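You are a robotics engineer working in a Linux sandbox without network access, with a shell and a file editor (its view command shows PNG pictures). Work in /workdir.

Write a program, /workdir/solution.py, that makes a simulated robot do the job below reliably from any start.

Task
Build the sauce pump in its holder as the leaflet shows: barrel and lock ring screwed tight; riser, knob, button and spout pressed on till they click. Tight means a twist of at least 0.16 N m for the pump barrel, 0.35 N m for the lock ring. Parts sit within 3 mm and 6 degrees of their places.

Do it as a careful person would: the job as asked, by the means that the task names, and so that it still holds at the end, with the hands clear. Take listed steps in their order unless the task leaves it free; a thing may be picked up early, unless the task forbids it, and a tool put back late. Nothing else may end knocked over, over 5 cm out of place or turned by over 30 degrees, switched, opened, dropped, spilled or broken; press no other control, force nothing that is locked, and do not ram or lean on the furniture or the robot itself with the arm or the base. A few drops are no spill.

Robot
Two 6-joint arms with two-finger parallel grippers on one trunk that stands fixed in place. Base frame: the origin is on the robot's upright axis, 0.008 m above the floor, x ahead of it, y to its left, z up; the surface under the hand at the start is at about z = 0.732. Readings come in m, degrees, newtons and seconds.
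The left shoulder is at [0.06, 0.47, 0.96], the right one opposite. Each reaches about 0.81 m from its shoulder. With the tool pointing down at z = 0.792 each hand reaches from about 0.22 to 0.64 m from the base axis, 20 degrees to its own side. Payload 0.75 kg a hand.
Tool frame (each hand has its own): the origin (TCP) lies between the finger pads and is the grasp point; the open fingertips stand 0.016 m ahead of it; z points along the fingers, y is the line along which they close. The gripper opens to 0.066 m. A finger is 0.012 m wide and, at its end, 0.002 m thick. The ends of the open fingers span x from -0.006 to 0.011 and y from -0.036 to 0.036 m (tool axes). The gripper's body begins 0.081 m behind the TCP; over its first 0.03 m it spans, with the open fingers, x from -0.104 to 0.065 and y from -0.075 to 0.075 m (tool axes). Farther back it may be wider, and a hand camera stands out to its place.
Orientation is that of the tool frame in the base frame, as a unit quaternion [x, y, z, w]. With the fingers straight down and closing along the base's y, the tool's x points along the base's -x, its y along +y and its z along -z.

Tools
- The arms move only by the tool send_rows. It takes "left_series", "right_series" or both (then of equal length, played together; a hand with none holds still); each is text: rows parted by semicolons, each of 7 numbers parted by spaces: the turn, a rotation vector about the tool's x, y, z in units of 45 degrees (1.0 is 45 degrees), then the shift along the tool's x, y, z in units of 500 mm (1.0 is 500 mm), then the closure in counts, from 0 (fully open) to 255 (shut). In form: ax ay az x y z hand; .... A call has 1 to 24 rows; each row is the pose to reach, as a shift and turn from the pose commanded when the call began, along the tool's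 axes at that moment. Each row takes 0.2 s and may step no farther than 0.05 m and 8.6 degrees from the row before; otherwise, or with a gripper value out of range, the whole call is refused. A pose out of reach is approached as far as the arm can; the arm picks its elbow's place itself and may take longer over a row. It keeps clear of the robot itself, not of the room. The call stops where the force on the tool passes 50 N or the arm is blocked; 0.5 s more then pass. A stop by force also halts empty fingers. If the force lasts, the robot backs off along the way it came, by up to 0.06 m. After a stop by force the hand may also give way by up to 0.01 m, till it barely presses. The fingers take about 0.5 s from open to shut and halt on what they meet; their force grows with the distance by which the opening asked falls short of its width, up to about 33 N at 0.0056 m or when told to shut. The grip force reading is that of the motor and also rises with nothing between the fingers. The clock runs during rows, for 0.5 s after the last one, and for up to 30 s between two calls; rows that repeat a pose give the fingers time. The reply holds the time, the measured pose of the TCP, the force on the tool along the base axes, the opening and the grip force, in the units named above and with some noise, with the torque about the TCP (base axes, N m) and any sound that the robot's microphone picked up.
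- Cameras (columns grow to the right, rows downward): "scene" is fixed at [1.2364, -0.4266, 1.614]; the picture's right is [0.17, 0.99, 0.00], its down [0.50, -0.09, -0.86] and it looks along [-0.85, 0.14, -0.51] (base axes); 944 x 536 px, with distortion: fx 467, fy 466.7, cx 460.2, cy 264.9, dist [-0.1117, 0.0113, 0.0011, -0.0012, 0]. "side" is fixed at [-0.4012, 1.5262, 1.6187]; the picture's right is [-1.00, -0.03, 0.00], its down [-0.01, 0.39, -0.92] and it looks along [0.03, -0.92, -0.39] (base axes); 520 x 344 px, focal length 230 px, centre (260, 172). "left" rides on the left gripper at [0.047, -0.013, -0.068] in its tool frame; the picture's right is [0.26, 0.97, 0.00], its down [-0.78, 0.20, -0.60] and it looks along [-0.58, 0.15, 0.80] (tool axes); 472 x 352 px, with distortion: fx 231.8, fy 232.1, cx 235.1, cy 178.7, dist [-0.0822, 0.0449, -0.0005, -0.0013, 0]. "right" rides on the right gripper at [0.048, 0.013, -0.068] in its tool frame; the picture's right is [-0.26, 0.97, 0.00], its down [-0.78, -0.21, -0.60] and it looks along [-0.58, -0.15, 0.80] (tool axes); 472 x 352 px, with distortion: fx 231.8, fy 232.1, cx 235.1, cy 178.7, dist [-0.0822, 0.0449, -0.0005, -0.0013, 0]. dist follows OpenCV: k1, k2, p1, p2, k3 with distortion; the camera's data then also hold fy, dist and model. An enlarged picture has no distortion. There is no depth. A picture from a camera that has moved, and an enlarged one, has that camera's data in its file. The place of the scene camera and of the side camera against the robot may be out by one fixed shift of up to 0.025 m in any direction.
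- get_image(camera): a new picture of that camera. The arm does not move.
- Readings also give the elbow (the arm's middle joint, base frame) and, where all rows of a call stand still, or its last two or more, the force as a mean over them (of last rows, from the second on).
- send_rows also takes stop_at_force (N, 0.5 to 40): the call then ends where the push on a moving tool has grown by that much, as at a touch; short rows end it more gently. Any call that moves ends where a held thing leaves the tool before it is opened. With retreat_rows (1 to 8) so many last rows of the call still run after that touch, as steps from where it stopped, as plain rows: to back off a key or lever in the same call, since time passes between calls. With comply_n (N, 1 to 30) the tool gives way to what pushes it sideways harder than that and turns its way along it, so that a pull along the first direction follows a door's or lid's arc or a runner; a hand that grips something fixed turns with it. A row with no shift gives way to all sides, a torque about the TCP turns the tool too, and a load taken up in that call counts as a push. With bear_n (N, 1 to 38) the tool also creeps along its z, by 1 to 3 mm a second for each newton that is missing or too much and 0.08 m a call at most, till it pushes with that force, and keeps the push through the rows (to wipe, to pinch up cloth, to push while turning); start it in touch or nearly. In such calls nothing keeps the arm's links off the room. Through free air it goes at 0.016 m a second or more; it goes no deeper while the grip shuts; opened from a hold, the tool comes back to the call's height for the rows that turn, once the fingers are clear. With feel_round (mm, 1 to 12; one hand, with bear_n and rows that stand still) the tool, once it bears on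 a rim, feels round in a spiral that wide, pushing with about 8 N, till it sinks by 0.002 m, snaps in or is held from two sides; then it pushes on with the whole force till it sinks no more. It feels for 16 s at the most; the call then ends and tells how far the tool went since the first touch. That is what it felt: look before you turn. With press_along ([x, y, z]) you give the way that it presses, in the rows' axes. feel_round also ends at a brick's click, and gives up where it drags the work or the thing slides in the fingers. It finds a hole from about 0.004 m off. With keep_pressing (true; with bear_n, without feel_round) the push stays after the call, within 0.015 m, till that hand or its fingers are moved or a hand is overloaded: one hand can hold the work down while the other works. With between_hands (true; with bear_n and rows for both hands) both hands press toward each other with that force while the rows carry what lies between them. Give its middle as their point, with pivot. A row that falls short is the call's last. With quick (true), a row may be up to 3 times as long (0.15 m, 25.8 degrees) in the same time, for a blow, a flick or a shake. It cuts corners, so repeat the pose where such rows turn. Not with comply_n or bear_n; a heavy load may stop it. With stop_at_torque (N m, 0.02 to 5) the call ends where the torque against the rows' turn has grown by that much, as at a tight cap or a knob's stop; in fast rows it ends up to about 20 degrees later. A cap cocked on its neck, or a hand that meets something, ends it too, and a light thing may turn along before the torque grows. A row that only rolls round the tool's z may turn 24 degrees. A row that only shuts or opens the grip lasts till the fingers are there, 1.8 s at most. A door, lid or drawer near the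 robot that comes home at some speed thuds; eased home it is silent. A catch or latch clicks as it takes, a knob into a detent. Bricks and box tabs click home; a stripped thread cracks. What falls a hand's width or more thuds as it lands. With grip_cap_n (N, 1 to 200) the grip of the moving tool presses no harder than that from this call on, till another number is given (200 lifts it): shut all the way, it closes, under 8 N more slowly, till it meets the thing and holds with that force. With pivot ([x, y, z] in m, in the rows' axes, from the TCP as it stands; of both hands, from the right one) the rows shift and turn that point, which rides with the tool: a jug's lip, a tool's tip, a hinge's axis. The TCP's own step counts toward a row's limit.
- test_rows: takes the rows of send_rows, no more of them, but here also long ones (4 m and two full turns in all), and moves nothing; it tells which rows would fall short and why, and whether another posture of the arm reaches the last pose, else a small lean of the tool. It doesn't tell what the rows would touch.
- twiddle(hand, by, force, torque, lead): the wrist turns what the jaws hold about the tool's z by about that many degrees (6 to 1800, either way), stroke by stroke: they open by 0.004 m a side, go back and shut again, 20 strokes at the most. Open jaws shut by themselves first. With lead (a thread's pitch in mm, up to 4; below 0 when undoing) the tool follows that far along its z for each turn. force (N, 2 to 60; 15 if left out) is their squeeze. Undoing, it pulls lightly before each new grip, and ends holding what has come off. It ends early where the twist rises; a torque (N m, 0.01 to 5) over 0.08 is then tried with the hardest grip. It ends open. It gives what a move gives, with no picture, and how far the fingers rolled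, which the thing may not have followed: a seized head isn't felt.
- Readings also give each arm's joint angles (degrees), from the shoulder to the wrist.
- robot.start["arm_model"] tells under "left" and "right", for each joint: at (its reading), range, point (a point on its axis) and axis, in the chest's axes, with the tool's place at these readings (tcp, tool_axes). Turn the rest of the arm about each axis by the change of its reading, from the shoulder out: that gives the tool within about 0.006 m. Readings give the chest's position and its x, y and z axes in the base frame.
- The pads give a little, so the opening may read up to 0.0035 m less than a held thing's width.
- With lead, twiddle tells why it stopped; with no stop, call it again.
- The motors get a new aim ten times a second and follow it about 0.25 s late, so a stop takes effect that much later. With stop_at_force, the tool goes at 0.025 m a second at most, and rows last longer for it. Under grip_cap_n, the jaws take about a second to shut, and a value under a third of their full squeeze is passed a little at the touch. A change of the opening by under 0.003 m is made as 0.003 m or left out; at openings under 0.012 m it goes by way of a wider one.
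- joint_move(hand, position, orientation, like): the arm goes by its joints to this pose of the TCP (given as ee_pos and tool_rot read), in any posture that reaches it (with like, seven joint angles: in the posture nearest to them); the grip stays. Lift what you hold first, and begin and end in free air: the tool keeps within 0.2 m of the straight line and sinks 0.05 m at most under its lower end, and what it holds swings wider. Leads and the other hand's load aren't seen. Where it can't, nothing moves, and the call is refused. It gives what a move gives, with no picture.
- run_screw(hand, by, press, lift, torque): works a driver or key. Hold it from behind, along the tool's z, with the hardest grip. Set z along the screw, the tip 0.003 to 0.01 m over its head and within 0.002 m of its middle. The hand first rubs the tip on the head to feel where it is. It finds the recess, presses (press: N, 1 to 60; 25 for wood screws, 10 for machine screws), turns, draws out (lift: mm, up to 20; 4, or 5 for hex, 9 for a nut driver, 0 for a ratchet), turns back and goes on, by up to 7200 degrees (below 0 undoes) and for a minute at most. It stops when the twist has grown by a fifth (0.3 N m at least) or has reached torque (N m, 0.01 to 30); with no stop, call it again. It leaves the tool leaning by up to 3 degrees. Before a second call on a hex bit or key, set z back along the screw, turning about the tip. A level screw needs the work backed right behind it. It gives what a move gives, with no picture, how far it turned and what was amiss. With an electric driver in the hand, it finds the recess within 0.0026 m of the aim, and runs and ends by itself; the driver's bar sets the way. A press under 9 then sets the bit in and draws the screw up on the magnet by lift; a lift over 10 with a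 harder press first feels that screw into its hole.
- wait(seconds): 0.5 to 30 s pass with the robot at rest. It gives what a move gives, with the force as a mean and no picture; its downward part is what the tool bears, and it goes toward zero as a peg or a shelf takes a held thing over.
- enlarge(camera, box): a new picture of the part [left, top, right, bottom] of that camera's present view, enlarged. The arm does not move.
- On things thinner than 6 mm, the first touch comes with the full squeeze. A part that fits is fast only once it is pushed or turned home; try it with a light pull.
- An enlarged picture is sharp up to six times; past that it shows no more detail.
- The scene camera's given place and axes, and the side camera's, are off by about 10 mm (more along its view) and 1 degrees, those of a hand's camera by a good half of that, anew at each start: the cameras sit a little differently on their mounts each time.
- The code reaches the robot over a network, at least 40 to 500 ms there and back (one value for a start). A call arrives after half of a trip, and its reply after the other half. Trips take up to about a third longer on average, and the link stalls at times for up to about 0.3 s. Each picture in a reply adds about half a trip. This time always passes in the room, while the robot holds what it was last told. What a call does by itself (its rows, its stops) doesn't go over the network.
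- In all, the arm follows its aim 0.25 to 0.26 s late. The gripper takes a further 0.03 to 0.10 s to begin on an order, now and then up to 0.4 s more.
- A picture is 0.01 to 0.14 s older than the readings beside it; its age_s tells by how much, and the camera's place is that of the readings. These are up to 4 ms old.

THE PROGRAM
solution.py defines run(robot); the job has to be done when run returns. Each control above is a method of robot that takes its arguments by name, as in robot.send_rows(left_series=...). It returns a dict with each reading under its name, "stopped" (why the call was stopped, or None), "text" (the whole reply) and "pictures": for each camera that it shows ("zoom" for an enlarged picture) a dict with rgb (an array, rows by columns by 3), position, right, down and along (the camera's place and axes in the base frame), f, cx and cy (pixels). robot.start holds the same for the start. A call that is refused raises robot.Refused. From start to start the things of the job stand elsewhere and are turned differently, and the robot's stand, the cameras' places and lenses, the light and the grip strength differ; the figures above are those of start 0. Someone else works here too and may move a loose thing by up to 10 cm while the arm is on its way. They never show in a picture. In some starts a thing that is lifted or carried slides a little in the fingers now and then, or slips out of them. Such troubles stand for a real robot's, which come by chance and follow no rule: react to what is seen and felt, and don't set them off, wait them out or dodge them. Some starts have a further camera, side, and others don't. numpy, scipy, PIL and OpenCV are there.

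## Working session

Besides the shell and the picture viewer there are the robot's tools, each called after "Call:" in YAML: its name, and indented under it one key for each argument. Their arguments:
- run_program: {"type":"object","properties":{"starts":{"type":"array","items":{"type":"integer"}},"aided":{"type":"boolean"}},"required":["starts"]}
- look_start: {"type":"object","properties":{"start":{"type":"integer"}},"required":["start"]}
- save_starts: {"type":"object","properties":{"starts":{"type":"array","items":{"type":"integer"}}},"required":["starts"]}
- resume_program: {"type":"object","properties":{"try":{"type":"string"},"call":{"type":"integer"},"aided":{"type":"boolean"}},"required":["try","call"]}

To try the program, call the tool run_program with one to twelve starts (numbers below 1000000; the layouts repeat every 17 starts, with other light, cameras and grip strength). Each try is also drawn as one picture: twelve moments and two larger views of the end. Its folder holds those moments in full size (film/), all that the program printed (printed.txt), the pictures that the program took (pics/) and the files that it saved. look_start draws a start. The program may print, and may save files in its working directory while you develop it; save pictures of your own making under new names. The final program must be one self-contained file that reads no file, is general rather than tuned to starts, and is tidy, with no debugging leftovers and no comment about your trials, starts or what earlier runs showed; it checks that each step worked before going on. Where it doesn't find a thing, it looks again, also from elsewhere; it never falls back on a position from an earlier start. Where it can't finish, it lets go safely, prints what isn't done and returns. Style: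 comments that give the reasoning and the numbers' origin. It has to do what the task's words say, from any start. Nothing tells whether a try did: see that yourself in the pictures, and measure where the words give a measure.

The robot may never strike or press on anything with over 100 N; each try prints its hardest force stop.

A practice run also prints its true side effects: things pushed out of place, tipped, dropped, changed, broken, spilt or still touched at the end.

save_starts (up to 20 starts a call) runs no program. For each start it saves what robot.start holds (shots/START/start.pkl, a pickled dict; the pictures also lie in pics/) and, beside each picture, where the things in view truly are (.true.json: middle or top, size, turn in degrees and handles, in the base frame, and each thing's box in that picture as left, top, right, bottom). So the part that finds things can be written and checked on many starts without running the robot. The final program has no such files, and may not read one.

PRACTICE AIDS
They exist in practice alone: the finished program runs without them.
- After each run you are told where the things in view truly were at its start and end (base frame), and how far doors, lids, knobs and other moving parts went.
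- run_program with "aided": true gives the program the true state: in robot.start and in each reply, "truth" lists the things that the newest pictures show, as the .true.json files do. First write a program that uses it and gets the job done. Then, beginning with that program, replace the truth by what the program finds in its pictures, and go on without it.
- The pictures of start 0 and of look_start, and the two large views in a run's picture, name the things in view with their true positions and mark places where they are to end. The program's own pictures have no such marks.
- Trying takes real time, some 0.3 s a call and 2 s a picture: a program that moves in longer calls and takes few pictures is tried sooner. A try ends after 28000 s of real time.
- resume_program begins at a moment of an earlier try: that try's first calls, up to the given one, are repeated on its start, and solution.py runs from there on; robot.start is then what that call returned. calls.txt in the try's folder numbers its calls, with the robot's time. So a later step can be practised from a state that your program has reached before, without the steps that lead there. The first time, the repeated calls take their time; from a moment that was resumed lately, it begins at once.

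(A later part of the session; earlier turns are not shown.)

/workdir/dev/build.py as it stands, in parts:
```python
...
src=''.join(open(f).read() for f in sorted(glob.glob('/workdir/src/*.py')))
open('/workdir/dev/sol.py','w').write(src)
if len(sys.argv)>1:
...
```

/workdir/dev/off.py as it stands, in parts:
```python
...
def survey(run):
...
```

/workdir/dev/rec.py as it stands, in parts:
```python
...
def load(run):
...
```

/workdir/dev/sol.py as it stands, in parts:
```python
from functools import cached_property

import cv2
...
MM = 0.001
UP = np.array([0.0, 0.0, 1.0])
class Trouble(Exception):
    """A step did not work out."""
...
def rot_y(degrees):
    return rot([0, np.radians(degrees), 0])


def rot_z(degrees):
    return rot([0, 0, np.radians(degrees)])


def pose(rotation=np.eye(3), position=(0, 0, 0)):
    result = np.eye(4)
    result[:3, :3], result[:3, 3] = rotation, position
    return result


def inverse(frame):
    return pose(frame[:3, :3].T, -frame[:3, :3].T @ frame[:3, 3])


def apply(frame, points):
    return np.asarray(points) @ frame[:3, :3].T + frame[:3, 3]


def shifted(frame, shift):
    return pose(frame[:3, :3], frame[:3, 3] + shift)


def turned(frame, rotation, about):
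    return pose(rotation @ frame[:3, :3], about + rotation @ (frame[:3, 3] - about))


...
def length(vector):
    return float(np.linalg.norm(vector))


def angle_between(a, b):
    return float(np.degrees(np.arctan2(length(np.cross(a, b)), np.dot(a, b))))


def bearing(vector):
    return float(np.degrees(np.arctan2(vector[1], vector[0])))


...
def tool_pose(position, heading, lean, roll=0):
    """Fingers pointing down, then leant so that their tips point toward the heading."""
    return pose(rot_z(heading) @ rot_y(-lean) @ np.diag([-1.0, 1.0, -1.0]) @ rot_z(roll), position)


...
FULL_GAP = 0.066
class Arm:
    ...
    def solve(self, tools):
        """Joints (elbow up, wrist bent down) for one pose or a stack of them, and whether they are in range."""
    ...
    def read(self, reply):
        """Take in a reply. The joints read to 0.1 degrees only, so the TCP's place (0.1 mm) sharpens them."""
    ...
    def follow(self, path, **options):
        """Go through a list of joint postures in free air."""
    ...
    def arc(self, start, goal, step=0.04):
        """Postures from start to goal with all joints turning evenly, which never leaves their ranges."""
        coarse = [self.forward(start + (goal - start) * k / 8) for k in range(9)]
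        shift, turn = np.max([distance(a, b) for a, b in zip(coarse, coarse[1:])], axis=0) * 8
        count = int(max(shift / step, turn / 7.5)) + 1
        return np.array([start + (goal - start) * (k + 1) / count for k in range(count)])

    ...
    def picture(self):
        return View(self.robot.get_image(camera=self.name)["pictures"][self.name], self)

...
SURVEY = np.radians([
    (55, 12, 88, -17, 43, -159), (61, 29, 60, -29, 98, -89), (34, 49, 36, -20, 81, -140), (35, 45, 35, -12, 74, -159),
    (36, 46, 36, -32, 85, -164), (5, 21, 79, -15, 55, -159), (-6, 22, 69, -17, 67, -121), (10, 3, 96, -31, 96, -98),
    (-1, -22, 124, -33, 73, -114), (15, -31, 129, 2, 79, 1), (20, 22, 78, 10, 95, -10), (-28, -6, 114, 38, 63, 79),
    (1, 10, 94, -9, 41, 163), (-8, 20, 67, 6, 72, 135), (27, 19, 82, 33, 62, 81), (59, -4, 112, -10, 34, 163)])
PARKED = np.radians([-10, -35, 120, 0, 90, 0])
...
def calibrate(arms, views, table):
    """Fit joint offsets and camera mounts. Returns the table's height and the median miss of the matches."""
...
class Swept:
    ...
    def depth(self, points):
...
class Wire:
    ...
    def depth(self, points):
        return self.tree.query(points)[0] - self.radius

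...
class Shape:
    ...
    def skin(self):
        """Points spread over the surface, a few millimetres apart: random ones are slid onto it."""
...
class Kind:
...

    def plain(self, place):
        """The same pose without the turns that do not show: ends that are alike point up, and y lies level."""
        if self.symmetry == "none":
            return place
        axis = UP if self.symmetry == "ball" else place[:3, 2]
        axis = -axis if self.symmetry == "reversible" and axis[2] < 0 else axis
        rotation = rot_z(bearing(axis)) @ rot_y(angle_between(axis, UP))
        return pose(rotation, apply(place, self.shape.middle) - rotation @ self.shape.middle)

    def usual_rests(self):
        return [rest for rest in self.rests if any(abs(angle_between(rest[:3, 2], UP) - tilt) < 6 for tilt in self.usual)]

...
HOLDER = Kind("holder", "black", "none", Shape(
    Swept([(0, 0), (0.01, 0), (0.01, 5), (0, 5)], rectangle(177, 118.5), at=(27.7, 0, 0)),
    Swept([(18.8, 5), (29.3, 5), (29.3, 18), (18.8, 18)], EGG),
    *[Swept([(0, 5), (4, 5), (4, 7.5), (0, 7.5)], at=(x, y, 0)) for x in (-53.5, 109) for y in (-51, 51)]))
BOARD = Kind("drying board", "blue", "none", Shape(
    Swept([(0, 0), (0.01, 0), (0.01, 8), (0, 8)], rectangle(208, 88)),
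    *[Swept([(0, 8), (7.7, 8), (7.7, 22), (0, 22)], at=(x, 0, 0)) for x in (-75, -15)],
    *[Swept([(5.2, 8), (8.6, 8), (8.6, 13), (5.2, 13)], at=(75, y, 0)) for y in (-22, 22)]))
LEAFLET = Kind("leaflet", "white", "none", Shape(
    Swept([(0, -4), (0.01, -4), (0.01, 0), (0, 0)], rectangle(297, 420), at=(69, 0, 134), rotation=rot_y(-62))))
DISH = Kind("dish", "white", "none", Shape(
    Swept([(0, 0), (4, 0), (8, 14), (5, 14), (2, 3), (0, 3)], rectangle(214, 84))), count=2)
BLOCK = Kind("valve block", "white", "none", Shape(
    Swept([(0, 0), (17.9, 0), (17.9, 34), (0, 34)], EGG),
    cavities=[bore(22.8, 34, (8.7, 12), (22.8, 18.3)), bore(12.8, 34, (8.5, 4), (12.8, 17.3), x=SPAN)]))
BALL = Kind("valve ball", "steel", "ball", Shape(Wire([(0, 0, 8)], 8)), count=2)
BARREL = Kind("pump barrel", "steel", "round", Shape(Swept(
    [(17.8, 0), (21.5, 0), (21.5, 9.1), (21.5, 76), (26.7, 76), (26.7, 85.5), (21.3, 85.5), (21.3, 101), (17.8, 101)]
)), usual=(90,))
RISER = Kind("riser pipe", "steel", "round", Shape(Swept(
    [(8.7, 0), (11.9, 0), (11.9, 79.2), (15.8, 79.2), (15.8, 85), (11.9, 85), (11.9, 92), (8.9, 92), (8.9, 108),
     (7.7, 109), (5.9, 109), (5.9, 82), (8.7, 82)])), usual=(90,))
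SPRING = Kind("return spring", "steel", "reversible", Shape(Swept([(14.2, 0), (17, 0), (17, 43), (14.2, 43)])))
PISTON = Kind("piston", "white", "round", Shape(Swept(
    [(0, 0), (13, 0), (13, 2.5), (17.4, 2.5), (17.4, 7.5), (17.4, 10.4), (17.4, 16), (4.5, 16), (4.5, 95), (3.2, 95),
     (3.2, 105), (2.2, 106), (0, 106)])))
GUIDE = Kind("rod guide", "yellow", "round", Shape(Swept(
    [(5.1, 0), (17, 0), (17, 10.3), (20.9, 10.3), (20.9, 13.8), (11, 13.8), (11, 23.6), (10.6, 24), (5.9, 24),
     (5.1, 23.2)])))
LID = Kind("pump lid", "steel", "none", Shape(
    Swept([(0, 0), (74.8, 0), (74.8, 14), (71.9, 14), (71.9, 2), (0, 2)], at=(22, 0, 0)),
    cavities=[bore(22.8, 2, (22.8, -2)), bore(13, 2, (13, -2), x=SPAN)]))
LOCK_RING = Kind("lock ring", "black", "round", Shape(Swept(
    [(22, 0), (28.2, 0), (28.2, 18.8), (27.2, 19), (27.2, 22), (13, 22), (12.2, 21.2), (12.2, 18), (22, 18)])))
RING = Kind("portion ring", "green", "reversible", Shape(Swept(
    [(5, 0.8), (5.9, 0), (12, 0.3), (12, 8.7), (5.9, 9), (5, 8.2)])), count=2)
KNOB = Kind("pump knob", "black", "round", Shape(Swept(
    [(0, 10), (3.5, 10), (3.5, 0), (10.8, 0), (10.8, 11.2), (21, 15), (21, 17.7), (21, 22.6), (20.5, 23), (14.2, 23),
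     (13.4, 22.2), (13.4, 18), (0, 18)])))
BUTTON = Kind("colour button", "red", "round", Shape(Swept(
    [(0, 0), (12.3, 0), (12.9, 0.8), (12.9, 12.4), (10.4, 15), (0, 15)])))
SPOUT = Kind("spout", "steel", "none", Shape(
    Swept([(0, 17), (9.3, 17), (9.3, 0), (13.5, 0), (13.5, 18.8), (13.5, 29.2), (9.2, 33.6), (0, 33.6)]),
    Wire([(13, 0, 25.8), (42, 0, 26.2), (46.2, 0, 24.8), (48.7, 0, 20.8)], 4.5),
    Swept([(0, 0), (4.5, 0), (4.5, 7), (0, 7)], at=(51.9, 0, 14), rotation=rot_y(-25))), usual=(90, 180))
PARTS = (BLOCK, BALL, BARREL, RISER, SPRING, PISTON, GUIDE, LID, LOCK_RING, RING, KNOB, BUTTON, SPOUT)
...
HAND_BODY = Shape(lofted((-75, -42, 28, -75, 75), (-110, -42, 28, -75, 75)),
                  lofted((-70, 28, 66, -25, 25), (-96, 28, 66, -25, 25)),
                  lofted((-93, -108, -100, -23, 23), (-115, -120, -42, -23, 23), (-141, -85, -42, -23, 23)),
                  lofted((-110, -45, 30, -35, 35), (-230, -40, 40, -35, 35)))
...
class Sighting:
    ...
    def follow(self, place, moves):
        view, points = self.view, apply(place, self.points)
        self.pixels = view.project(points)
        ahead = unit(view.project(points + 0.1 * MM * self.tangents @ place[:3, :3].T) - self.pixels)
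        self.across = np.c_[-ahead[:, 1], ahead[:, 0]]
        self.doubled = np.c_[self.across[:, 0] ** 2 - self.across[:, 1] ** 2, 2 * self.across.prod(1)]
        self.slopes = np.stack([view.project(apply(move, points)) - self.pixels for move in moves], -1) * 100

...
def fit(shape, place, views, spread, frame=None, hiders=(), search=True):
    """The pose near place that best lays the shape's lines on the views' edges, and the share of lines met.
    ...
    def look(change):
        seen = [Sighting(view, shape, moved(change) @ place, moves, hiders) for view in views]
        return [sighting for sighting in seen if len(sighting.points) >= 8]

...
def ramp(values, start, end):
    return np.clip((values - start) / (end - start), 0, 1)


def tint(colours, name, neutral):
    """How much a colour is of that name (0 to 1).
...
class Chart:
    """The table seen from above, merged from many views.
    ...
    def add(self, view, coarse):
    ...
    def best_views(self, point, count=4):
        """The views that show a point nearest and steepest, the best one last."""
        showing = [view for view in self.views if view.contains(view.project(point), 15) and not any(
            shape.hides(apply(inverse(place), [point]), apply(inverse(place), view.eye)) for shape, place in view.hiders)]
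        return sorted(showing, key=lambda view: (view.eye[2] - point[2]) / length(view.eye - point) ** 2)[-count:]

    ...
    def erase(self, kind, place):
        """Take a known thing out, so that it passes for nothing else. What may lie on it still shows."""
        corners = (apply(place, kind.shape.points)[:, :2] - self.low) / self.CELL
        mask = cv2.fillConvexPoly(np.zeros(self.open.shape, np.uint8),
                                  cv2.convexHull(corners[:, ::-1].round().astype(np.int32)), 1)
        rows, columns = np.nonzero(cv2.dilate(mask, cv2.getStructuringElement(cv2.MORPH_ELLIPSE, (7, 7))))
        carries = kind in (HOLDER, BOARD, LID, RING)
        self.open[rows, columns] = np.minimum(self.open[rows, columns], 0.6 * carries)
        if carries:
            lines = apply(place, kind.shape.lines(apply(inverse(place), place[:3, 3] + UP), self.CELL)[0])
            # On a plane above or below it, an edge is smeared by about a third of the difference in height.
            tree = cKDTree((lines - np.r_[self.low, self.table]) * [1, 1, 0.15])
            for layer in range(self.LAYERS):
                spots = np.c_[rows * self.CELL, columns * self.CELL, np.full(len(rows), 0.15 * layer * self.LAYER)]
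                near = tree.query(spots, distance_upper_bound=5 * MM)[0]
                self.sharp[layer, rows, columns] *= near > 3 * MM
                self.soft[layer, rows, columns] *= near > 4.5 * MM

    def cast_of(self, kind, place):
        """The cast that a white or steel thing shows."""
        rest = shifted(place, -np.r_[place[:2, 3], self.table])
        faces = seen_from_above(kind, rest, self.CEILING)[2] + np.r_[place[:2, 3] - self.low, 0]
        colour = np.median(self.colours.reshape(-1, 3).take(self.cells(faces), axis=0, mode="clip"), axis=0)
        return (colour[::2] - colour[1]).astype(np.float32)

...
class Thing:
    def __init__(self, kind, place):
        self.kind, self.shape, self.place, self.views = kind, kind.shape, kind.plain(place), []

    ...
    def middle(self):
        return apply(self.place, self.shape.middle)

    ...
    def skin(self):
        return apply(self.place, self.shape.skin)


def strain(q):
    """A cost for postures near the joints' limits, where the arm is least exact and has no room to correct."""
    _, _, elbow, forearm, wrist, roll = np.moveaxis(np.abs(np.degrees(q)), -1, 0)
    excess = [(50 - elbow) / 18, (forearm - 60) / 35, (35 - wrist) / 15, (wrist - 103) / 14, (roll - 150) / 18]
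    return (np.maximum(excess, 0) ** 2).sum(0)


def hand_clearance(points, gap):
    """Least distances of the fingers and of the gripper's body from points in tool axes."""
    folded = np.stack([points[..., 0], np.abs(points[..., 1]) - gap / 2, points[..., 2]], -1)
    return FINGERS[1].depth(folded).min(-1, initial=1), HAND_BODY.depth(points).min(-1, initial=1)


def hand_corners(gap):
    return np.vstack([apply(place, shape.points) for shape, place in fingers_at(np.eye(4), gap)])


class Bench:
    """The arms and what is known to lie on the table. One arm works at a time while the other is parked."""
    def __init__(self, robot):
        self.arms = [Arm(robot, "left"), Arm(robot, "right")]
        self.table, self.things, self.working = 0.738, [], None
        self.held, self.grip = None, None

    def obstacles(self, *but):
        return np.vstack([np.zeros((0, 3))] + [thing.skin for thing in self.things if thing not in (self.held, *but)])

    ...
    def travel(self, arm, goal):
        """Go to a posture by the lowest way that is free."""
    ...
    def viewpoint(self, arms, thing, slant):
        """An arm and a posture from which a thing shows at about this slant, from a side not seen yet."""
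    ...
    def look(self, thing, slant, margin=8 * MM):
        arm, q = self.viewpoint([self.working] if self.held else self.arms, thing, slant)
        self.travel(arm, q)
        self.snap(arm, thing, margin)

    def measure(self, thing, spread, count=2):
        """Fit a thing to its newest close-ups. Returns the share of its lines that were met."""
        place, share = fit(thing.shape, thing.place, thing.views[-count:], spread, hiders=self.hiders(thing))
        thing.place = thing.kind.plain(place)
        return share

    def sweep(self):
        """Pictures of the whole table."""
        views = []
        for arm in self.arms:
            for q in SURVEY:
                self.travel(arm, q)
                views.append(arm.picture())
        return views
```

```bash
cd /workdir && python3 - <<'EOF'
s=open('src/f_parts.py').read()
a=s.index('    def plain(self'); b=s.index('    def usual_rests')
s=s[:a]+'''    def like(self, place, other=None):
        """The same pose, turned as near to another as its symmetry allows; by default so that its y lies level."""
        if self.symmetry == "none":
            return place
        axis = place[:3, 2]
        if other is None:
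            axis = UP if self.symmetry == "ball" else -axis if self.symmetry == "reversible" and axis[2] < 0 else axis
            rotation = rot_z(bearing(axis)) @ rot_y(angle_between(axis, UP))
        elif self.symmetry == "ball":
            rotation = other[:3, :3]
        else:
            rotation = Rotation.align_vectors(axis, other[:3, 2])[0].as_matrix() @ other[:3, :3]
        return pose(rotation, apply(place, self.shape.middle) - rotation @ self.shape.middle)

'''+s[b:]
open('src/f_parts.py','w').write(s)
s=open('src/j_bench.py').read()
s=s.replace("kind.plain(place), []","kind.like(place), []").replace("thing.kind.plain(place)","thing.kind.like(place, thing.place)")
s=s.replace("        self.table, self.things, self.working = 0.738, [], None\n","        self.table, self.neutral, self.things, self.working = 0.738, None, [], None\n")
a=s.index('    def sweep(self)')
s=s[:a].rstrip()+'\n'
open('src/j_bench.py','w').write(s)
s=open('src/i_find.py').read()
s+='''
    def sparkles(self, neutral, allowed, most=8):
        """Guesses for a ball on the open table. Its outline hardly shows, but it is a small spot of high contrast."""
        colours = self.colours[2].astype(np.float32)
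        contrast = np.linalg.norm(colours - cv2.GaussianBlur(colours, (0, 0), 2.5), axis=-1)
        radii = np.hypot(*np.mgrid[-12:13, -12:13]) * self.CELL
        disc, around = (mask / mask.sum() for mask in (radii <= 8 * MM, np.abs(radii - 15 * MM) <= 3 * MM))
        scores = (cv2.filter2D(contrast, -1, disc - 2 * around) * (self.open == 1)
                  * cv2.filter2D(tint(colours, "steel", neutral), -1, disc))
        cells = np.argwhere((scores == cv2.dilate(scores, np.ones((11, 11)))) & (scores > 0))
        spots = np.c_[self.low + cells * self.CELL, np.full(len(cells), self.table)]
        found = [(2 * scores[tuple(cell)], pose(position=spot)) for cell, spot in zip(cells, spots) if allowed(spot[None])]
        return sorted(found, key=lambda entry: -entry[0])[:most]
'''
s=s.replace("        carries = kind in (HOLDER, BOARD, LID, RING)\n","        carries = kind in CARRIERS\n")
open('src/i_find.py','w').write(s)
s=open('src/f_parts.py').read()
s+="CARRIERS = (HOLDER, BOARD, LID, RING)  # other things may lie on these\n"
open('src/f_parts.py','w').write(s)
EOF
cat > src/k_search.py <<'EOF'


# ---------------------------------------------------------------- taking stock

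TABLE_AREA = (0.18, -0.75), (0.86, 0.72)  # all that the arms reach
# Close-ups meet 40 to 75 % of a thing's lines where it is, and a quarter at the most where it is not.
FOUND = 0.3


def sunk(bench, kind, place, *but):
    """How deep a thing would be in the table or in the things known."""
    points = apply(place, kind.shape.skin[::3])
    depths = [shape.depth(apply(inverse(its_place), points)).min() for shape, its_place in bench.hiders(*but)
              if length(apply(its_place, shape.middle) - points.mean(0)) < shape.radius + kind.shape.radius]
    return -min([points[:, 2].min() - bench.table, *depths])


def suspects(bench, kind, chart, rests, carrier):
    """Rated poses where a thing of this kind may lie, on a carrier or (with None) anywhere."""
    outline_of_carrier = carrier and cKDTree(carrier.skin[:, :2])

    def allowed(points):
        return outline_of_carrier.query(points[:, :2])[0] < 10 * MM if carrier else np.ones(len(points), bool)

    guesses = chart.guesses(kind, rests, allowed, bench.neutral, 8)
    if kind is BALL and not carrier:
        guesses = guesses[:4] + chart.sparkles(bench.neutral, allowed)
    rated = []
    for score, place in guesses:
        if score < 0.4 * guesses[0][0]:
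            continue
        views = carrier and carrier.views or chart.best_views(apply(place, kind.shape.middle))
        # What lies on a carrier may lean on its rim.
        place, share = fit(kind.shape, place, views, (4, 4, 4, 6, 6, 6) if carrier else (4, 4, 2, 2, 2, 6),
                           hiders=[(carrier.shape, carrier.place)] if carrier else [])
        rated.append(((share + 0.5 * score) * ramp(sunk(bench, kind, place), 12 * MM, 5 * MM), place))
    return rated


def examine(bench, kind, places):
    """Take two close-ups where these poses lie, and return the thing if one of them proves true."""
    thing = Thing(kind, places[0])
    try:
        for slant in (15, 40):
            bench.look(thing, slant, 15 * MM)
    except Trouble:
        return None
    if kind.symmetry != "ball" and abs(thing.place[2, 2]) < 0.7:
        # A lying thing is easily taken end for end, and may have rolled.
        places += [turned(thing.place, rot_z(180), thing.middle)]
        places += [places[0] @ pose(rot_z(roll)) for roll in (-14, 14, 28, -28) if kind.symmetry == "none"]
    hiders = bench.hiders()
    fits = [fit(kind.shape, place, thing.views, (5, 5, 3, 4, 4, 6), hiders=hiders) for place in places]
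    thing.place = kind.like(max(fits, key=lambda entry: entry[1])[0])
    share = bench.measure(thing, (1.5, 1.5, 1.5, 2, 2, 2))
    log("examined", kind.name, thing.middle.round(3), round(share, 2), round(sunk(bench, kind, thing.place) / MM, 1))
    return thing if share > FOUND and sunk(bench, kind, thing.place) < 4.5 * MM else None


def hunt(bench, kind, chart, rests):
    """A thing of this kind that the chart shows besides those known, or None."""
    rated = suspects(bench, kind, chart, rests, None)
    rating, place = max(rated, key=lambda entry: entry[0], default=(0, None))
    if kind in (LEAFLET, DISH):
        return Thing(kind, place) if rating > 0.35 else None
    if rating > 0.7 and kind not in (HOLDER, BOARD):
        return Thing(kind, place)
    for carrier in bench.things:
        if carrier.kind in CARRIERS and kind not in (HOLDER, BOARD) and rating < 0.45:
            rated += suspects(bench, kind, chart, rests, carrier)
    places = [place for rating, place in sorted(rated, key=lambda entry: -entry[0]) if rating > 0.15]
    for _ in range(6):
        if not places:
            break
        site = [length(apply(place, kind.shape.middle) - apply(places[0], kind.shape.middle)) < 0.6 * kind.shape.radius + 4 * MM
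                for place in places]
        thing = examine(bench, kind, [place for place, here in zip(places, site) if here][:5])
        if thing:
            return thing
        places = [place for place, here in zip(places, site) if not here]
    return None


def sweep(bench):
    """Pictures of the whole table."""
    views = []
    for arm in bench.arms:
        for q in SURVEY:
            bench.travel(arm, q)
            views.append(arm.picture())
    return views


def take_stock(bench):
    """Calibrate, then find the things; the plainest first, so that they no longer pass for the harder ones."""
    for arm in bench.arms:
        arm.follow(arm.arc(arm.q, PARKED))
    views = sweep(bench)
    bench.table, miss = calibrate(bench.arms, views, bench.table)
    log("calibrated", round(bench.table, 4), round(miss / MM, 2))
    chart = Chart(views, bench.table, *TABLE_AREA)
    # The tall things come before any that need a close look, which brings the hand low.
    for kind in (LID, LEAFLET, PISTON, DISH, BLOCK, HOLDER, BOARD, GUIDE, BUTTON, RING, LOCK_RING, KNOB, SPRING,
                 BARREL, RISER, SPOUT, BALL):
        for _ in range(kind.count):
            thing = hunt(bench, kind, chart, kind.usual_rests())
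            log("stock", kind.name, thing and thing.middle.round(3))
            if thing:
                bench.things.append(thing)
                chart.erase(kind, thing.place)
                if kind is LID:
                    bench.neutral = chart.cast_of(kind, thing.place)


def chart_around(bench, point):
    """A chart of the table within 16 cm of a point, from new pictures."""
    views = []
    for offset in ((0, 0), (0.07, 0.07), (0.07, -0.07), (-0.07, -0.07), (-0.07, 0.07)):
        spot = Thing(LID, pose(position=[*(point[:2] + offset), bench.table]))
        try:
            arm, q = bench.viewpoint(bench.arms, spot, 10)
        except Trouble:
            continue
        bench.travel(arm, q)
        views.append(arm.picture())
    return Chart(views, bench.table, point[:2] - 0.16, point[:2] + 0.16)


def find_again(bench, kind, point=None):
    """Look for a thing that is missing, however it lies: round the point where it was last, then everywhere."""
    for everywhere in (False, True) if point is not None else (True,):
        chart = Chart(sweep(bench), bench.table, *TABLE_AREA) if everywhere else chart_around(bench, point)
        for other in bench.things:
            chart.erase(other.kind, other.place)
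        for rests in (kind.usual_rests(), kind.rests):
            thing = hunt(bench, kind, chart, rests)
            if thing:
                bench.things.append(thing)
                return thing
    raise Trouble(f"the {kind.name} is nowhere to be seen")
EOF
cat > src/l_plan.py <<'EOF'


# ---------------------------------------------------------------- planning holds
# A part may have to change hands, or to be stood up, on its way to the pump. It is then put down on a free spot of
# the table and taken anew. The cheapest chain of such holds is found by a search.

PAD_X, TIP_Z = 2.5 * MM, 16 * MM  # the middle of a pad's width, and the fingertips, in tool axes
OPENING = 12 * MM  # how much wider than a part the fingers go round it
SPINS = range(0, 360, 15)


class Pinch:
    """Where the fingers take a part: a point between them, its width there and how far the tips reach beyond it."""

    def __init__(self, point, width, bite, cost=0.0, spins=SPINS):
        self.point, self.width, self.bite = np.array(point) * MM, width * MM, bite * MM
        self.cost, self.spins = cost, spins


PINCHES = {
    BLOCK: [Pinch((0, 0, 26), 55.8, 9, 0, (0, 180)), Pinch((0, 0, 17), 55.8, 9, 1, (0, 180))],
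    BALL: [Pinch((0, 0, 8), 16, 6), Pinch((0, 0, 8), 16, 3.5, 1.5)],
    BARREL: [Pinch((0, 0, 81), 53.4, 10), Pinch((0, 0, 46), 43, 10, 0.3)],
    RISER: [Pinch((0, 0, 101), 17.8, 7.5), Pinch((0, 0, 52), 23.8, 8, 0.3)],
    SPRING: [Pinch((0, 0, 37), 34, 8), Pinch((0, 0, 22), 34, 8, 1)],
    PISTON: [Pinch((0, 0, 86), 9, 12), Pinch((0, 0, 45), 9, 5, 1)],
    GUIDE: [Pinch((0, 0, 20), 22, 5), Pinch((0, 0, 12), 41.8, 6, 1.5)],
    LID: [Pinch((22 + 73.3 * np.cos(a), 73.3 * np.sin(a), 10), 2.9, 6.5, 0, (np.degrees(a) + 90, np.degrees(a) - 90))
          for a in np.radians(SPINS)],
    LOCK_RING: [Pinch((0, 0, 11), 56.4, 6)],
    RING: [Pinch((0, 0, 6), 24, 4), Pinch((0, 0, 7.5), 24, 3, 0.7)],
    KNOB: [Pinch((0, 0, 19), 42, 9)],
    BUTTON: [Pinch((0, 0, 10.5), 25.8, 4), Pinch((0, 0, 11.5), 25.8, 2.5, 0.7)],
    SPOUT: [Pinch((0, 0, 20), 27, 9, 0, (0, 180)), Pinch((0, 0, 9), 27, 6, 0.5)]}


@cache
def symmetries(kind):
    """Turns that leave a part as it is."""
    pitches = range(-60, 61, 10) if kind.symmetry == "ball" else [0]
    return np.array([turned(np.eye(4), rot_z(spin) @ rot_y(pitch), kind.shape.middle)
                     for spin in ([0] if kind.symmetry == "none" else SPINS) for pitch in pitches])


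@cache
def grips(kind):
    """Poses of the tool in a part's frame, less those that symmetry gives, each with its width and cost."""
    found = []
    for pinch in PINCHES[kind]:
        for spin in pinch.spins if kind.symmetry == "none" else [0]:
            for pitch in [0] if kind.symmetry == "ball" else range(-180, 180, 10):
                tool = tool_pose(pinch.point, spin, pitch) @ pose(position=[-PAD_X, 0, pinch.bite - TIP_Z])
                points = apply(inverse(tool), kind.shape.skin)
                shut, body = hand_clearance(points, pinch.width)
                wide = hand_clearance(points, min(pinch.width + OPENING, FULL_GAP))[0]
                if shut > -0.6 * MM and wide > 0.5 * MM and body > 10 * MM:
                    found.append((tool, pinch.width, pinch.cost))
    return [np.array(column) for column in zip(*found)]


class Stop:
    """A pose that a part can be left in. A part comes down to it from lift above."""

    def __init__(self, place, cost=0.0, lift=0.03):
        self.place, self.cost, self.lift = place, cost, lift


def holds_at(bench, kind, stop, tools, widths, arms):
    """The holds that the arms reach on a part there, as (cost, arm, number of the grip, pose of the tool)."""
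    tools = stop.place @ symmetries(kind)[:, None] @ tools
    numbers = np.broadcast_to(np.arange(len(widths)), tools.shape[:2])
    lean, skew = np.degrees(np.arccos(-tools[..., 2, 2].clip(-1, 1))), np.degrees(np.arcsin(tools[..., 2, 1].clip(-1, 1)))
    tips = (tools[..., 2, :3] @ hand_corners(0).T).min(-1) - np.abs(tools[..., 2, 1]) * (widths + OPENING) / 2
    body = (tools[..., 2, :3] @ HAND_BODY.points.T).min(-1) - 12 * MM
    keep = (lean < 66) & (np.abs(skew) < 25) & (np.minimum(tips, body) + tools[..., 2, 3] > bench.table - 1 * MM)
    tools, numbers, cost = tools[keep], numbers[keep], (lean[keep] / 35) ** 2 + (skew[keep] / 12) ** 2
    lifted, drawn = tools.copy(), tools @ pose(position=[0, 0, -0.04])
    lifted[:, 2, 3] += stop.lift
    found = []
    for arm in arms:
        q, fine = arm.solve(np.array([tools, lifted, drawn]))
        total = cost + strain(q).max(0)
        found += [(total[k], arm, numbers[k], tools[k]) for k in np.nonzero(fine.all(0))[0]]
    return found


def crowding(points, tool, width):
    """A cost for things near the open hand, there and on its way in and out; None if they are too near."""
    points = points[np.linalg.norm(points - tool[:3, 3] + 0.06 * tool[:3, 2], axis=1) < 0.2]
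    poses = [tool, tool @ pose(position=[0, 0, -0.015]), tool @ pose(position=[0, 0, -0.04]), shifted(tool, 0.03 * UP)]
    fingers, body = hand_clearance(np.array([apply(inverse(each), points) for each in poses]), min(width + OPENING, FULL_GAP))
    room = min(fingers.min(), body.min() - 8 * MM)
    return None if room < 0.3 * MM else 2 * ramp(room, 8 * MM, 0) ** 2


def free_stops(bench, thing):
    """Poses on free spots of the table, well within reach and away from the holder."""
    spots = np.array([(x, y) for x in np.arange(0.27, 0.62, 0.015) for y in np.arange(-0.42, 0.43, 0.015)])
    room = cKDTree(bench.obstacles(thing)[:, :2]).query(spots)[0]
    # The table's front edge is at x = 0.24 at the most, and the pump's lid will overhang the holder.
    holder = next(other for other in bench.things if other.kind is HOLDER)
    room = np.min([room, spots[:, 0] - 0.21, np.linalg.norm(spots - holder.middle[:2], axis=1) - 0.095], axis=0)
    stops = []
    for rest in thing.kind.rests:
        spare = room - np.linalg.norm(apply(rest, thing.shape.points)[:, :2], axis=1).max()
        merit = np.where(spare > 12 * MM, np.minimum(spare, 0.06) - 0.05 * np.abs(spots[:, 1]) - 0.1 * spots[:, 0], -1)
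        turns = thing.kind.symmetry == "none" or abs(rest[2, 2]) < 0.99
        for _ in range(8):
            k = merit.argmax()
            if merit[k] == -1:
                break
            merit[np.linalg.norm(spots - spots[k], axis=1) < 0.07] = -1
            # Each further hold is a risk, and what lies on its side may roll.
            cost = 3 + 2 * ramp(spare[k], 0.05, 0) + 1.5 * (rest[2, 2] < 0.99)
            stops += [Stop(pose(rot_z(yaw), [*spots[k], bench.table]) @ rest, cost) for yaw in (range(0, 360, 30) if turns else [0])]
    return stops


def cheapest_chain(bench, thing, goals, stopovers):
    """Dijkstra's search from the part as it is to one of the goals. Returns the cost and the first hold.

    Nodes are stops, and pairs of an arm and a grip. Holds are tested for crowding only once they are the cheapest.
    """
    kind, points = thing.kind, bench.obstacles(thing)
    tools, widths, costs = grips(kind)
    queue, order, links = [], count(), {}

    def offer(cost, node, first, test):
        heappush(queue, (cost, next(order), node, first, test))

    for stop in [*goals, *stopovers]:
        for cost, arm, number, tool in holds_at(bench, kind, stop, tools, widths, bench.arms):
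            links.setdefault((arm, number), []).append((cost + stop.cost, stop, tool, widths[number]))
            links.setdefault(stop, []).append((cost + costs[number], (arm, number), tool, widths[number]))
    if bench.held:
        arm, width = bench.working, bench.width
        for stop in [*goals, *stopovers]:
            for cost, _, _, tool in holds_at(bench, kind, stop, inverse(bench.grip)[None], np.array([width]), [arm]):
                offer(cost + stop.cost, stop, (stop, arm, tool, width), (tool, width))
    else:
        for cost, arm, number, tool in holds_at(bench, kind, Stop(thing.place), tools, widths, bench.arms):
            offer(cost + costs[number], (arm, number), (None, arm, tool, widths[number]), (tool, widths[number]))
    done = set()
    while queue:
        cost, _, node, first, test = heappop(queue)
        if node in done:
            continue
        if test:
            extra = crowding(points, *test)
            if extra is not None:
                offer(cost + extra, node, first, None)
        elif node in goals:
            return cost, first
        else:
            done.add(node)
            for more, onward, tool, width in links.get(node, ()):
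                offer(cost + more, onward, first, (tool, width))
    return np.inf, None


def next_hold(bench, thing, goals):
    """What to do next to bring a part to one of the goals: (stop to put it, or None to take it; arm; tool; width)."""
    cost, first = cheapest_chain(bench, thing, goals, [])
    if cost > 4:
        cost, first = cheapest_chain(bench, thing, goals, free_stops(bench, thing))
    log("plan", thing.kind.name, round(cost, 1))
    if first is None:
        raise Trouble(f"the hands find no way to bring the {thing.kind.name} there")
    return first
EOF
python3 - <<'EOF'
s=open('/workdir/src/a_geometry.py').read()
s=s.replace("from functools import cached_property\n","from functools import cache, cached_property\nfrom heapq import heappop, heappush\nfrom itertools import count\n")
open('/workdir/src/a_geometry.py','w').write(s)
s=open('/workdir/src/j_bench.py').read()
s=s.replace("self.held, self.grip = None, None","self.held, self.grip, self.width = None, None, None")
open('/workdir/src/j_bench.py','w').write(s)
s=open('/workdir/dev/build.py').read()
s=s.replace("open('/workdir/dev/sol.py'","src+='\\n\\nimport builtins\\ndef log(*a): getattr(builtins,\"LOG\",print)(*a)\\n'\nopen('/workdir/dev/sol.py'")
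open('/workdir/dev/build.py','w').write(s)
EOF
python3 dev/build.py; cat > tmp/p1.py <<'EOF'
import sys; sys.path.insert(0,'/workdir/dev')
from off import *
import builtins; builtins.LOG=lambda *a:None
Z={BLOCK:(0,5,.03),BALL:(0,17,.04),BARREL:(0,23,.04),RISER:(66,23,.04),SPRING:(0,90,.05),PISTON:(0,69,.07),GUIDE:(0,114,.075),LID:(0,108.5,.08),LOCK_RING:(0,111,.075),RING:(0,138,.05),KNOB:(0,165,.03),BUTTON:(0,183,.03),SPOUT:(66,115,.03)}
def world(s):
    run=glob.glob(f'/workdir/runs/01[13]_start{s}')[0]; arms,views,t,truth=survey(run); G=pickle.load(open(run+'/guess.pkl','rb'))
    b=Bench.__new__(Bench); b.arms,b.table,b.things,b.held,b.working=arms,t,[],None,None
    for k in (HOLDER,BOARD,LEAFLET,DISH): 
        g,r=G[k.name]; b.things+=[Thing(k,g[i][1]) for i in r[:k.count]]
    for k in PARTS:
        for x in [x for x in truth if k.name in x['name']][:k.count]:
            tilt=x.get('tilt',0); g,r=G[k.name]
            if k in(BLOCK,LID) : P=g[r[0]][1]
            elif k is SPOUT: P=g[r[0]][1] if r else k.usual_rests()[0]
            elif k in(BARREL,RISER): P=pose(rot_z(x['yaw'])@rot_y(tilt)) if not r else g[r[0]][1]
            else: P=np.eye(4)
            th=Thing(k,P); m=np.array(x['centre']); m[2]=max(m[2],t+(th.middle-th.skin)[:,2].max()) if m[2]-t-(th.middle-th.skin)[:,2].max()>.0035 else t+(th.middle-th.skin)[:,2].max(); th.place=shifted(th.place,m-th.middle); b.things.append(th)
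    return b
if __name__=='__main__':
  print({k.name[-5:]:len(grips(k)[0]) for k in PARTS})
  for s in map(int,sys.argv[1:]):
    b=world(s); H=b.things[0].place; out=f'{s} ({H[0,3]:.2f},{H[1,3]:.2f}):'; t0=time.time()
    for k in PARTS:
        for n,th in enumerate([t for t in b.things if t.kind is k]):
            x,z,lift=Z[k]
            if k is BALL: x,z=(0,34) if n==0 else (66,36)
            goal=Stop(H@pose(position=[x*MM,0,(z+9*n*(k is RING))*MM]),0,lift); o=''
            for _ in range(8):
                c,f=cheapest_chain(b,th,[goal],[])
                if c>4: c,f=cheapest_chain(b,th,[goal],free_stops(b,th))
                if f is None: o+='FAIL'; break
                if not o: o=f'{c:.0f}:'
                stop,arm,tool,w=f; lean=angle_between(tool[:3,2],-UP)
                if stop is None: b.held,b.grip,b.width,b.working=th,inverse(tool)@th.place,w,arm; o+=f'{arm.name[0].upper()}{lean:.0f}'
                else:
                    th.place=k.like(tool@b.grip); b.held=None; o+=f'>{lean:.0f}' if abs(angle_between(tool[:3,2],-UP))>=0 else ''
                    if stop is goal: break
                    o+='u' if stop.place[2,2]>.9 else 'l'
            b.held=None; th.place=goal.place if k is not SPRING else shifted(goal.place,[0,0,-.066]); out+=f' {k.name.split()[-1][:3]} {o}'
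    print(out,f'{time.time()-t0:.0f}s',flush=True)
EOF
export OMP_NUM_THREADS=1; (python3 tmp/p1.py 17 18 19 20 21 22 23 24 25 > tmp/o1 2>&1 & python3 tmp/p1.py 26 27 28 29 30 31 32 33 > tmp/o2 2>&1; wait; cat tmp/o1 tmp/o2)
```

```text
{'block': 107, ' ball': 2, 'arrel': 52, ' pipe': 44, 'pring': 72, 'iston': 50, 'guide': 38, 'p lid': 306, ' ring': 72, ' knob': 36, 'utton': 72, 'spout': 694}
17 (0.47,0.06): blo 1:L0>0 bal 2:R20>30 bal 4:R20>20 bar 3:L46>40 pip 4:R37>50 spr 1:L10>10 pis 1:L20>20 gui 1:L10>10 lid 1:R20>20 rin 1:L10>10 rin 2:R30>30 rin 0:L10>10 kno 0:L10>10 but 5:R40>40 spo 10:R40>50uR20>20 24s
18 (0.49,0.00): blo 2:L20>20 bal 1:R0>20 bal 3:R0>10 bar 3:L36>50 pip FAIL spr 2:L20>20 pis 1:L30>30 gui 3:R30>30 lid 0:R0>0 rin 2:L20>20 rin 2:R30>30 rin 2:R30>30 kno 1:R30>30 but 3:R30>30 spo FAIL 22s
19 (0.46,0.13): blo 1:L0>0 bal 3:R10>40 bal 3:L20>11 bar 3:L36>50 pip 4:R37>50 spr 1:L10>10 pis 0:L0>0 gui 0:L0>0 lid 0:L10>10 rin 0:L0>0 rin 2:L30>30 rin 3:R0>0uL0>0 kno 4:R20>20uL0>0 but 6:R30>30uL0>0 spo 7:R40>50uL0>0 49s
20 (0.47,0.22): blo 1:L0>0 bal 1:L30>24 bal 3:L20>20 bar 3:L36>50 pip 11:L33>33lR27>60 spr 1:L0>0 pis 0:L0>0 gui 0:L0>0 lid 0:L0>0 rin 0:L0>0 rin 1:L20>20 rin 0:L10>10 kno 3:R0>0uL0>0 but 2:L10>10 spo FAIL 23s
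21 (0.48,0.03): blo 4:L10>10uL10>10 bal 2:R0>30 bal 3:R10>10 bar 3:R36>50 pip 12:R15>3lL47>40 spr 2:L20>20 pis 1:L20>20 gui 2:L20>20 lid 0:R10>10 rin 1:L20>20 rin 2:R30>30 rin 2:R30>30 kno 2:R30>30 but 4:R30>30 spo 15:L20>21lR40>50uR20>20 43s
22 (0.48,0.09): blo 1:L0>0 bal FAIL bal 4:R10>10uL0>10 bar 3:L46>40 pip 4:R27>60 spr 1:L10>10 pis 1:L20>20 gui 1:L10>10 lid 0:L10>10 rin 1:L10>10 rin 4:R40>40 rin 3:R40>40 kno 4:R40>40 but 5:R0>0uL10>10 spo 24:L50>50lR40>50lL40>50 133s
23 (0.49,-0.02): blo 2:L20>20 bal 4:R40>32 bal 3:R0>0 bar 3:L46>40 pip 3:R37>50 spr 3:L30>30 pis 2:L30>30 gui 4:L40>40 lid 0:R0>0 rin 2:L30>30 rin 1:R20>20 rin 1:R20>20 kno 3:R40>40 but 3:R20>20 spo 20:R28>28lR40>50uR10>10 32s
24 (0.49,0.07): blo 1:L0>0 bal 1:L10>10 bal 3:R0>20 bar 3:L46>40 pip 3:R37>50 spr 1:L10>10 pis 1:L10>10 gui 1:L10>10 lid 1:L30>30 rin FAIL rin 3:R40>40 rin 1:L20>20 kno 3:R40>40 but 5:R40>40 spo 14:R11>11lR40>50uR20>20 51s
25 (0.50,-0.02): blo 5:L0>0uR20>20 bal 2:R0>10 bal 4:R0>0 bar 7:L30>60 pip 10:R33>33lR47>40 spr 3:L30>30 pis 2:L30>30 gui 3:L30>30 lid 0:R0>0 rin FAIL rin 1:R20>20 rin 1:R20>20 kno FAIL but 3:R30>30 spo 13:R5>5lL40>50uR10>10 30s
{'block': 107, ' ball': 2, 'arrel': 52, ' pipe': 44, 'pring': 72, 'iston': 50, 'guide': 38, 'p lid': 306, ' ring': 72, ' knob': 36, 'utton': 72, 'spout': 694}
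26 (0.46,-0.05): blo 2:R0>0 bal 2:R10>10 bal 3:R10>10 bar 3:L46>40 pip 7:R42>50 spr 3:L30>30 pis 0:R10>10 gui 3:L30>30 lid 0:R0>0 rin 2:L30>30 rin 0:R10>10 rin 0:R10>10 kno 0:R10>10 but 2:R20>20 spo 7:R40>50uR0>0 16s
27 (0.46,-0.15): blo 1:R0>0 bal 0:R10>0 bal 3:R0>0 bar 3:L36>50 pip 10:L16>7lR37>50 spr 1:R10>10 pis 1:R30>30 gui 1:R10>10 lid 0:R0>0 rin 7:L50>50 rin 0:R10>10 rin 0:R0>0 kno 3:R40>40 but 1:R0>0 spo FAIL 21s
28 (0.51,-0.15): blo 1:R0>0 bal 0:R10>0 bal 3:R20>0 bar 3:R36>50 pip 8:R3>3lR47>40 spr 4:L0>0uR0>0 pis 3:R40>40 gui 3:L0>0uR0>0 lid 0:R0>0 rin 3:L0>0uR0>0 rin 0:R0>0 rin 0:R0>0 kno FAIL but 2:R10>10 spo 7:R40>50uR0>0 31s
29 (0.50,0.01): blo 3:L20>20 bal 1:R10>20 bal 4:R30>10 bar 6:L26>60 pip FAIL spr 3:L30>30 pis 1:L30>30 gui 3:L30>30 lid 0:R10>10 rin 2:R30>30 rin 2:R30>30 rin 2:R30>30 kno 2:R30>30 but 3:R30>30 spo 8:R40>50uR20>20 19s
30 (0.50,0.00): blo 3:L30>30 bal 1:R0>20 bal 3:R10>10 bar 3:L36>50 pip 5:L39>50 spr 3:L30>30 pis 1:L30>30 gui 3:L30>30 lid 0:R0>0 rin FAIL rin 2:R30>30 rin 2:R30>30 kno 1:R30>30 but 3:R30>30 spo 13:R5>5lR40>50uR10>10 21s
31 (0.48,0.14): blo 1:L0>0 bal 3:R0>0uL0>0 bal 5:R20>12uL0>0 bar 3:L46>40 pip FAIL spr 1:L0>0 pis 0:L0>0 gui 2:L20>20 lid 3:R0>0uL0>0 rin 0:L0>0 rin 3:R0>0uL0>0 rin 3:R0>0uL0>0 kno 3:R0>0uL0>0 but 4:R0>0uL0>0 spo 15:R30>30lL40>50 81s
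32 (0.50,-0.02): blo 5:L0>0uL30>30 bal 2:R30>20 bal 4:R30>30 bar 4:R36>50 pip 6:R31>60 spr 3:L30>30 pis 2:L30>30 gui 3:L30>30 lid 0:R0>0 rin 3:L30>30 rin 1:R20>20 rin 1:R20>20 kno 1:R20>20 but 3:R20>20 spo 7:R40>50uR10>10 16s
33 (0.49,0.07): blo 1:L10>10 bal 2:R0>30 bal 3:R0>0uL0>20 bar 3:L46>40 pip 5:R27>60 spr 1:L10>10 pis 3:R40>40 gui 3:L20>20 lid 1:R30>30 rin 1:L10>10 rin 3:R40>40 rin 3:R40>40 kno 3:R40>40 but 5:R40>40 spo FAIL 16s
```

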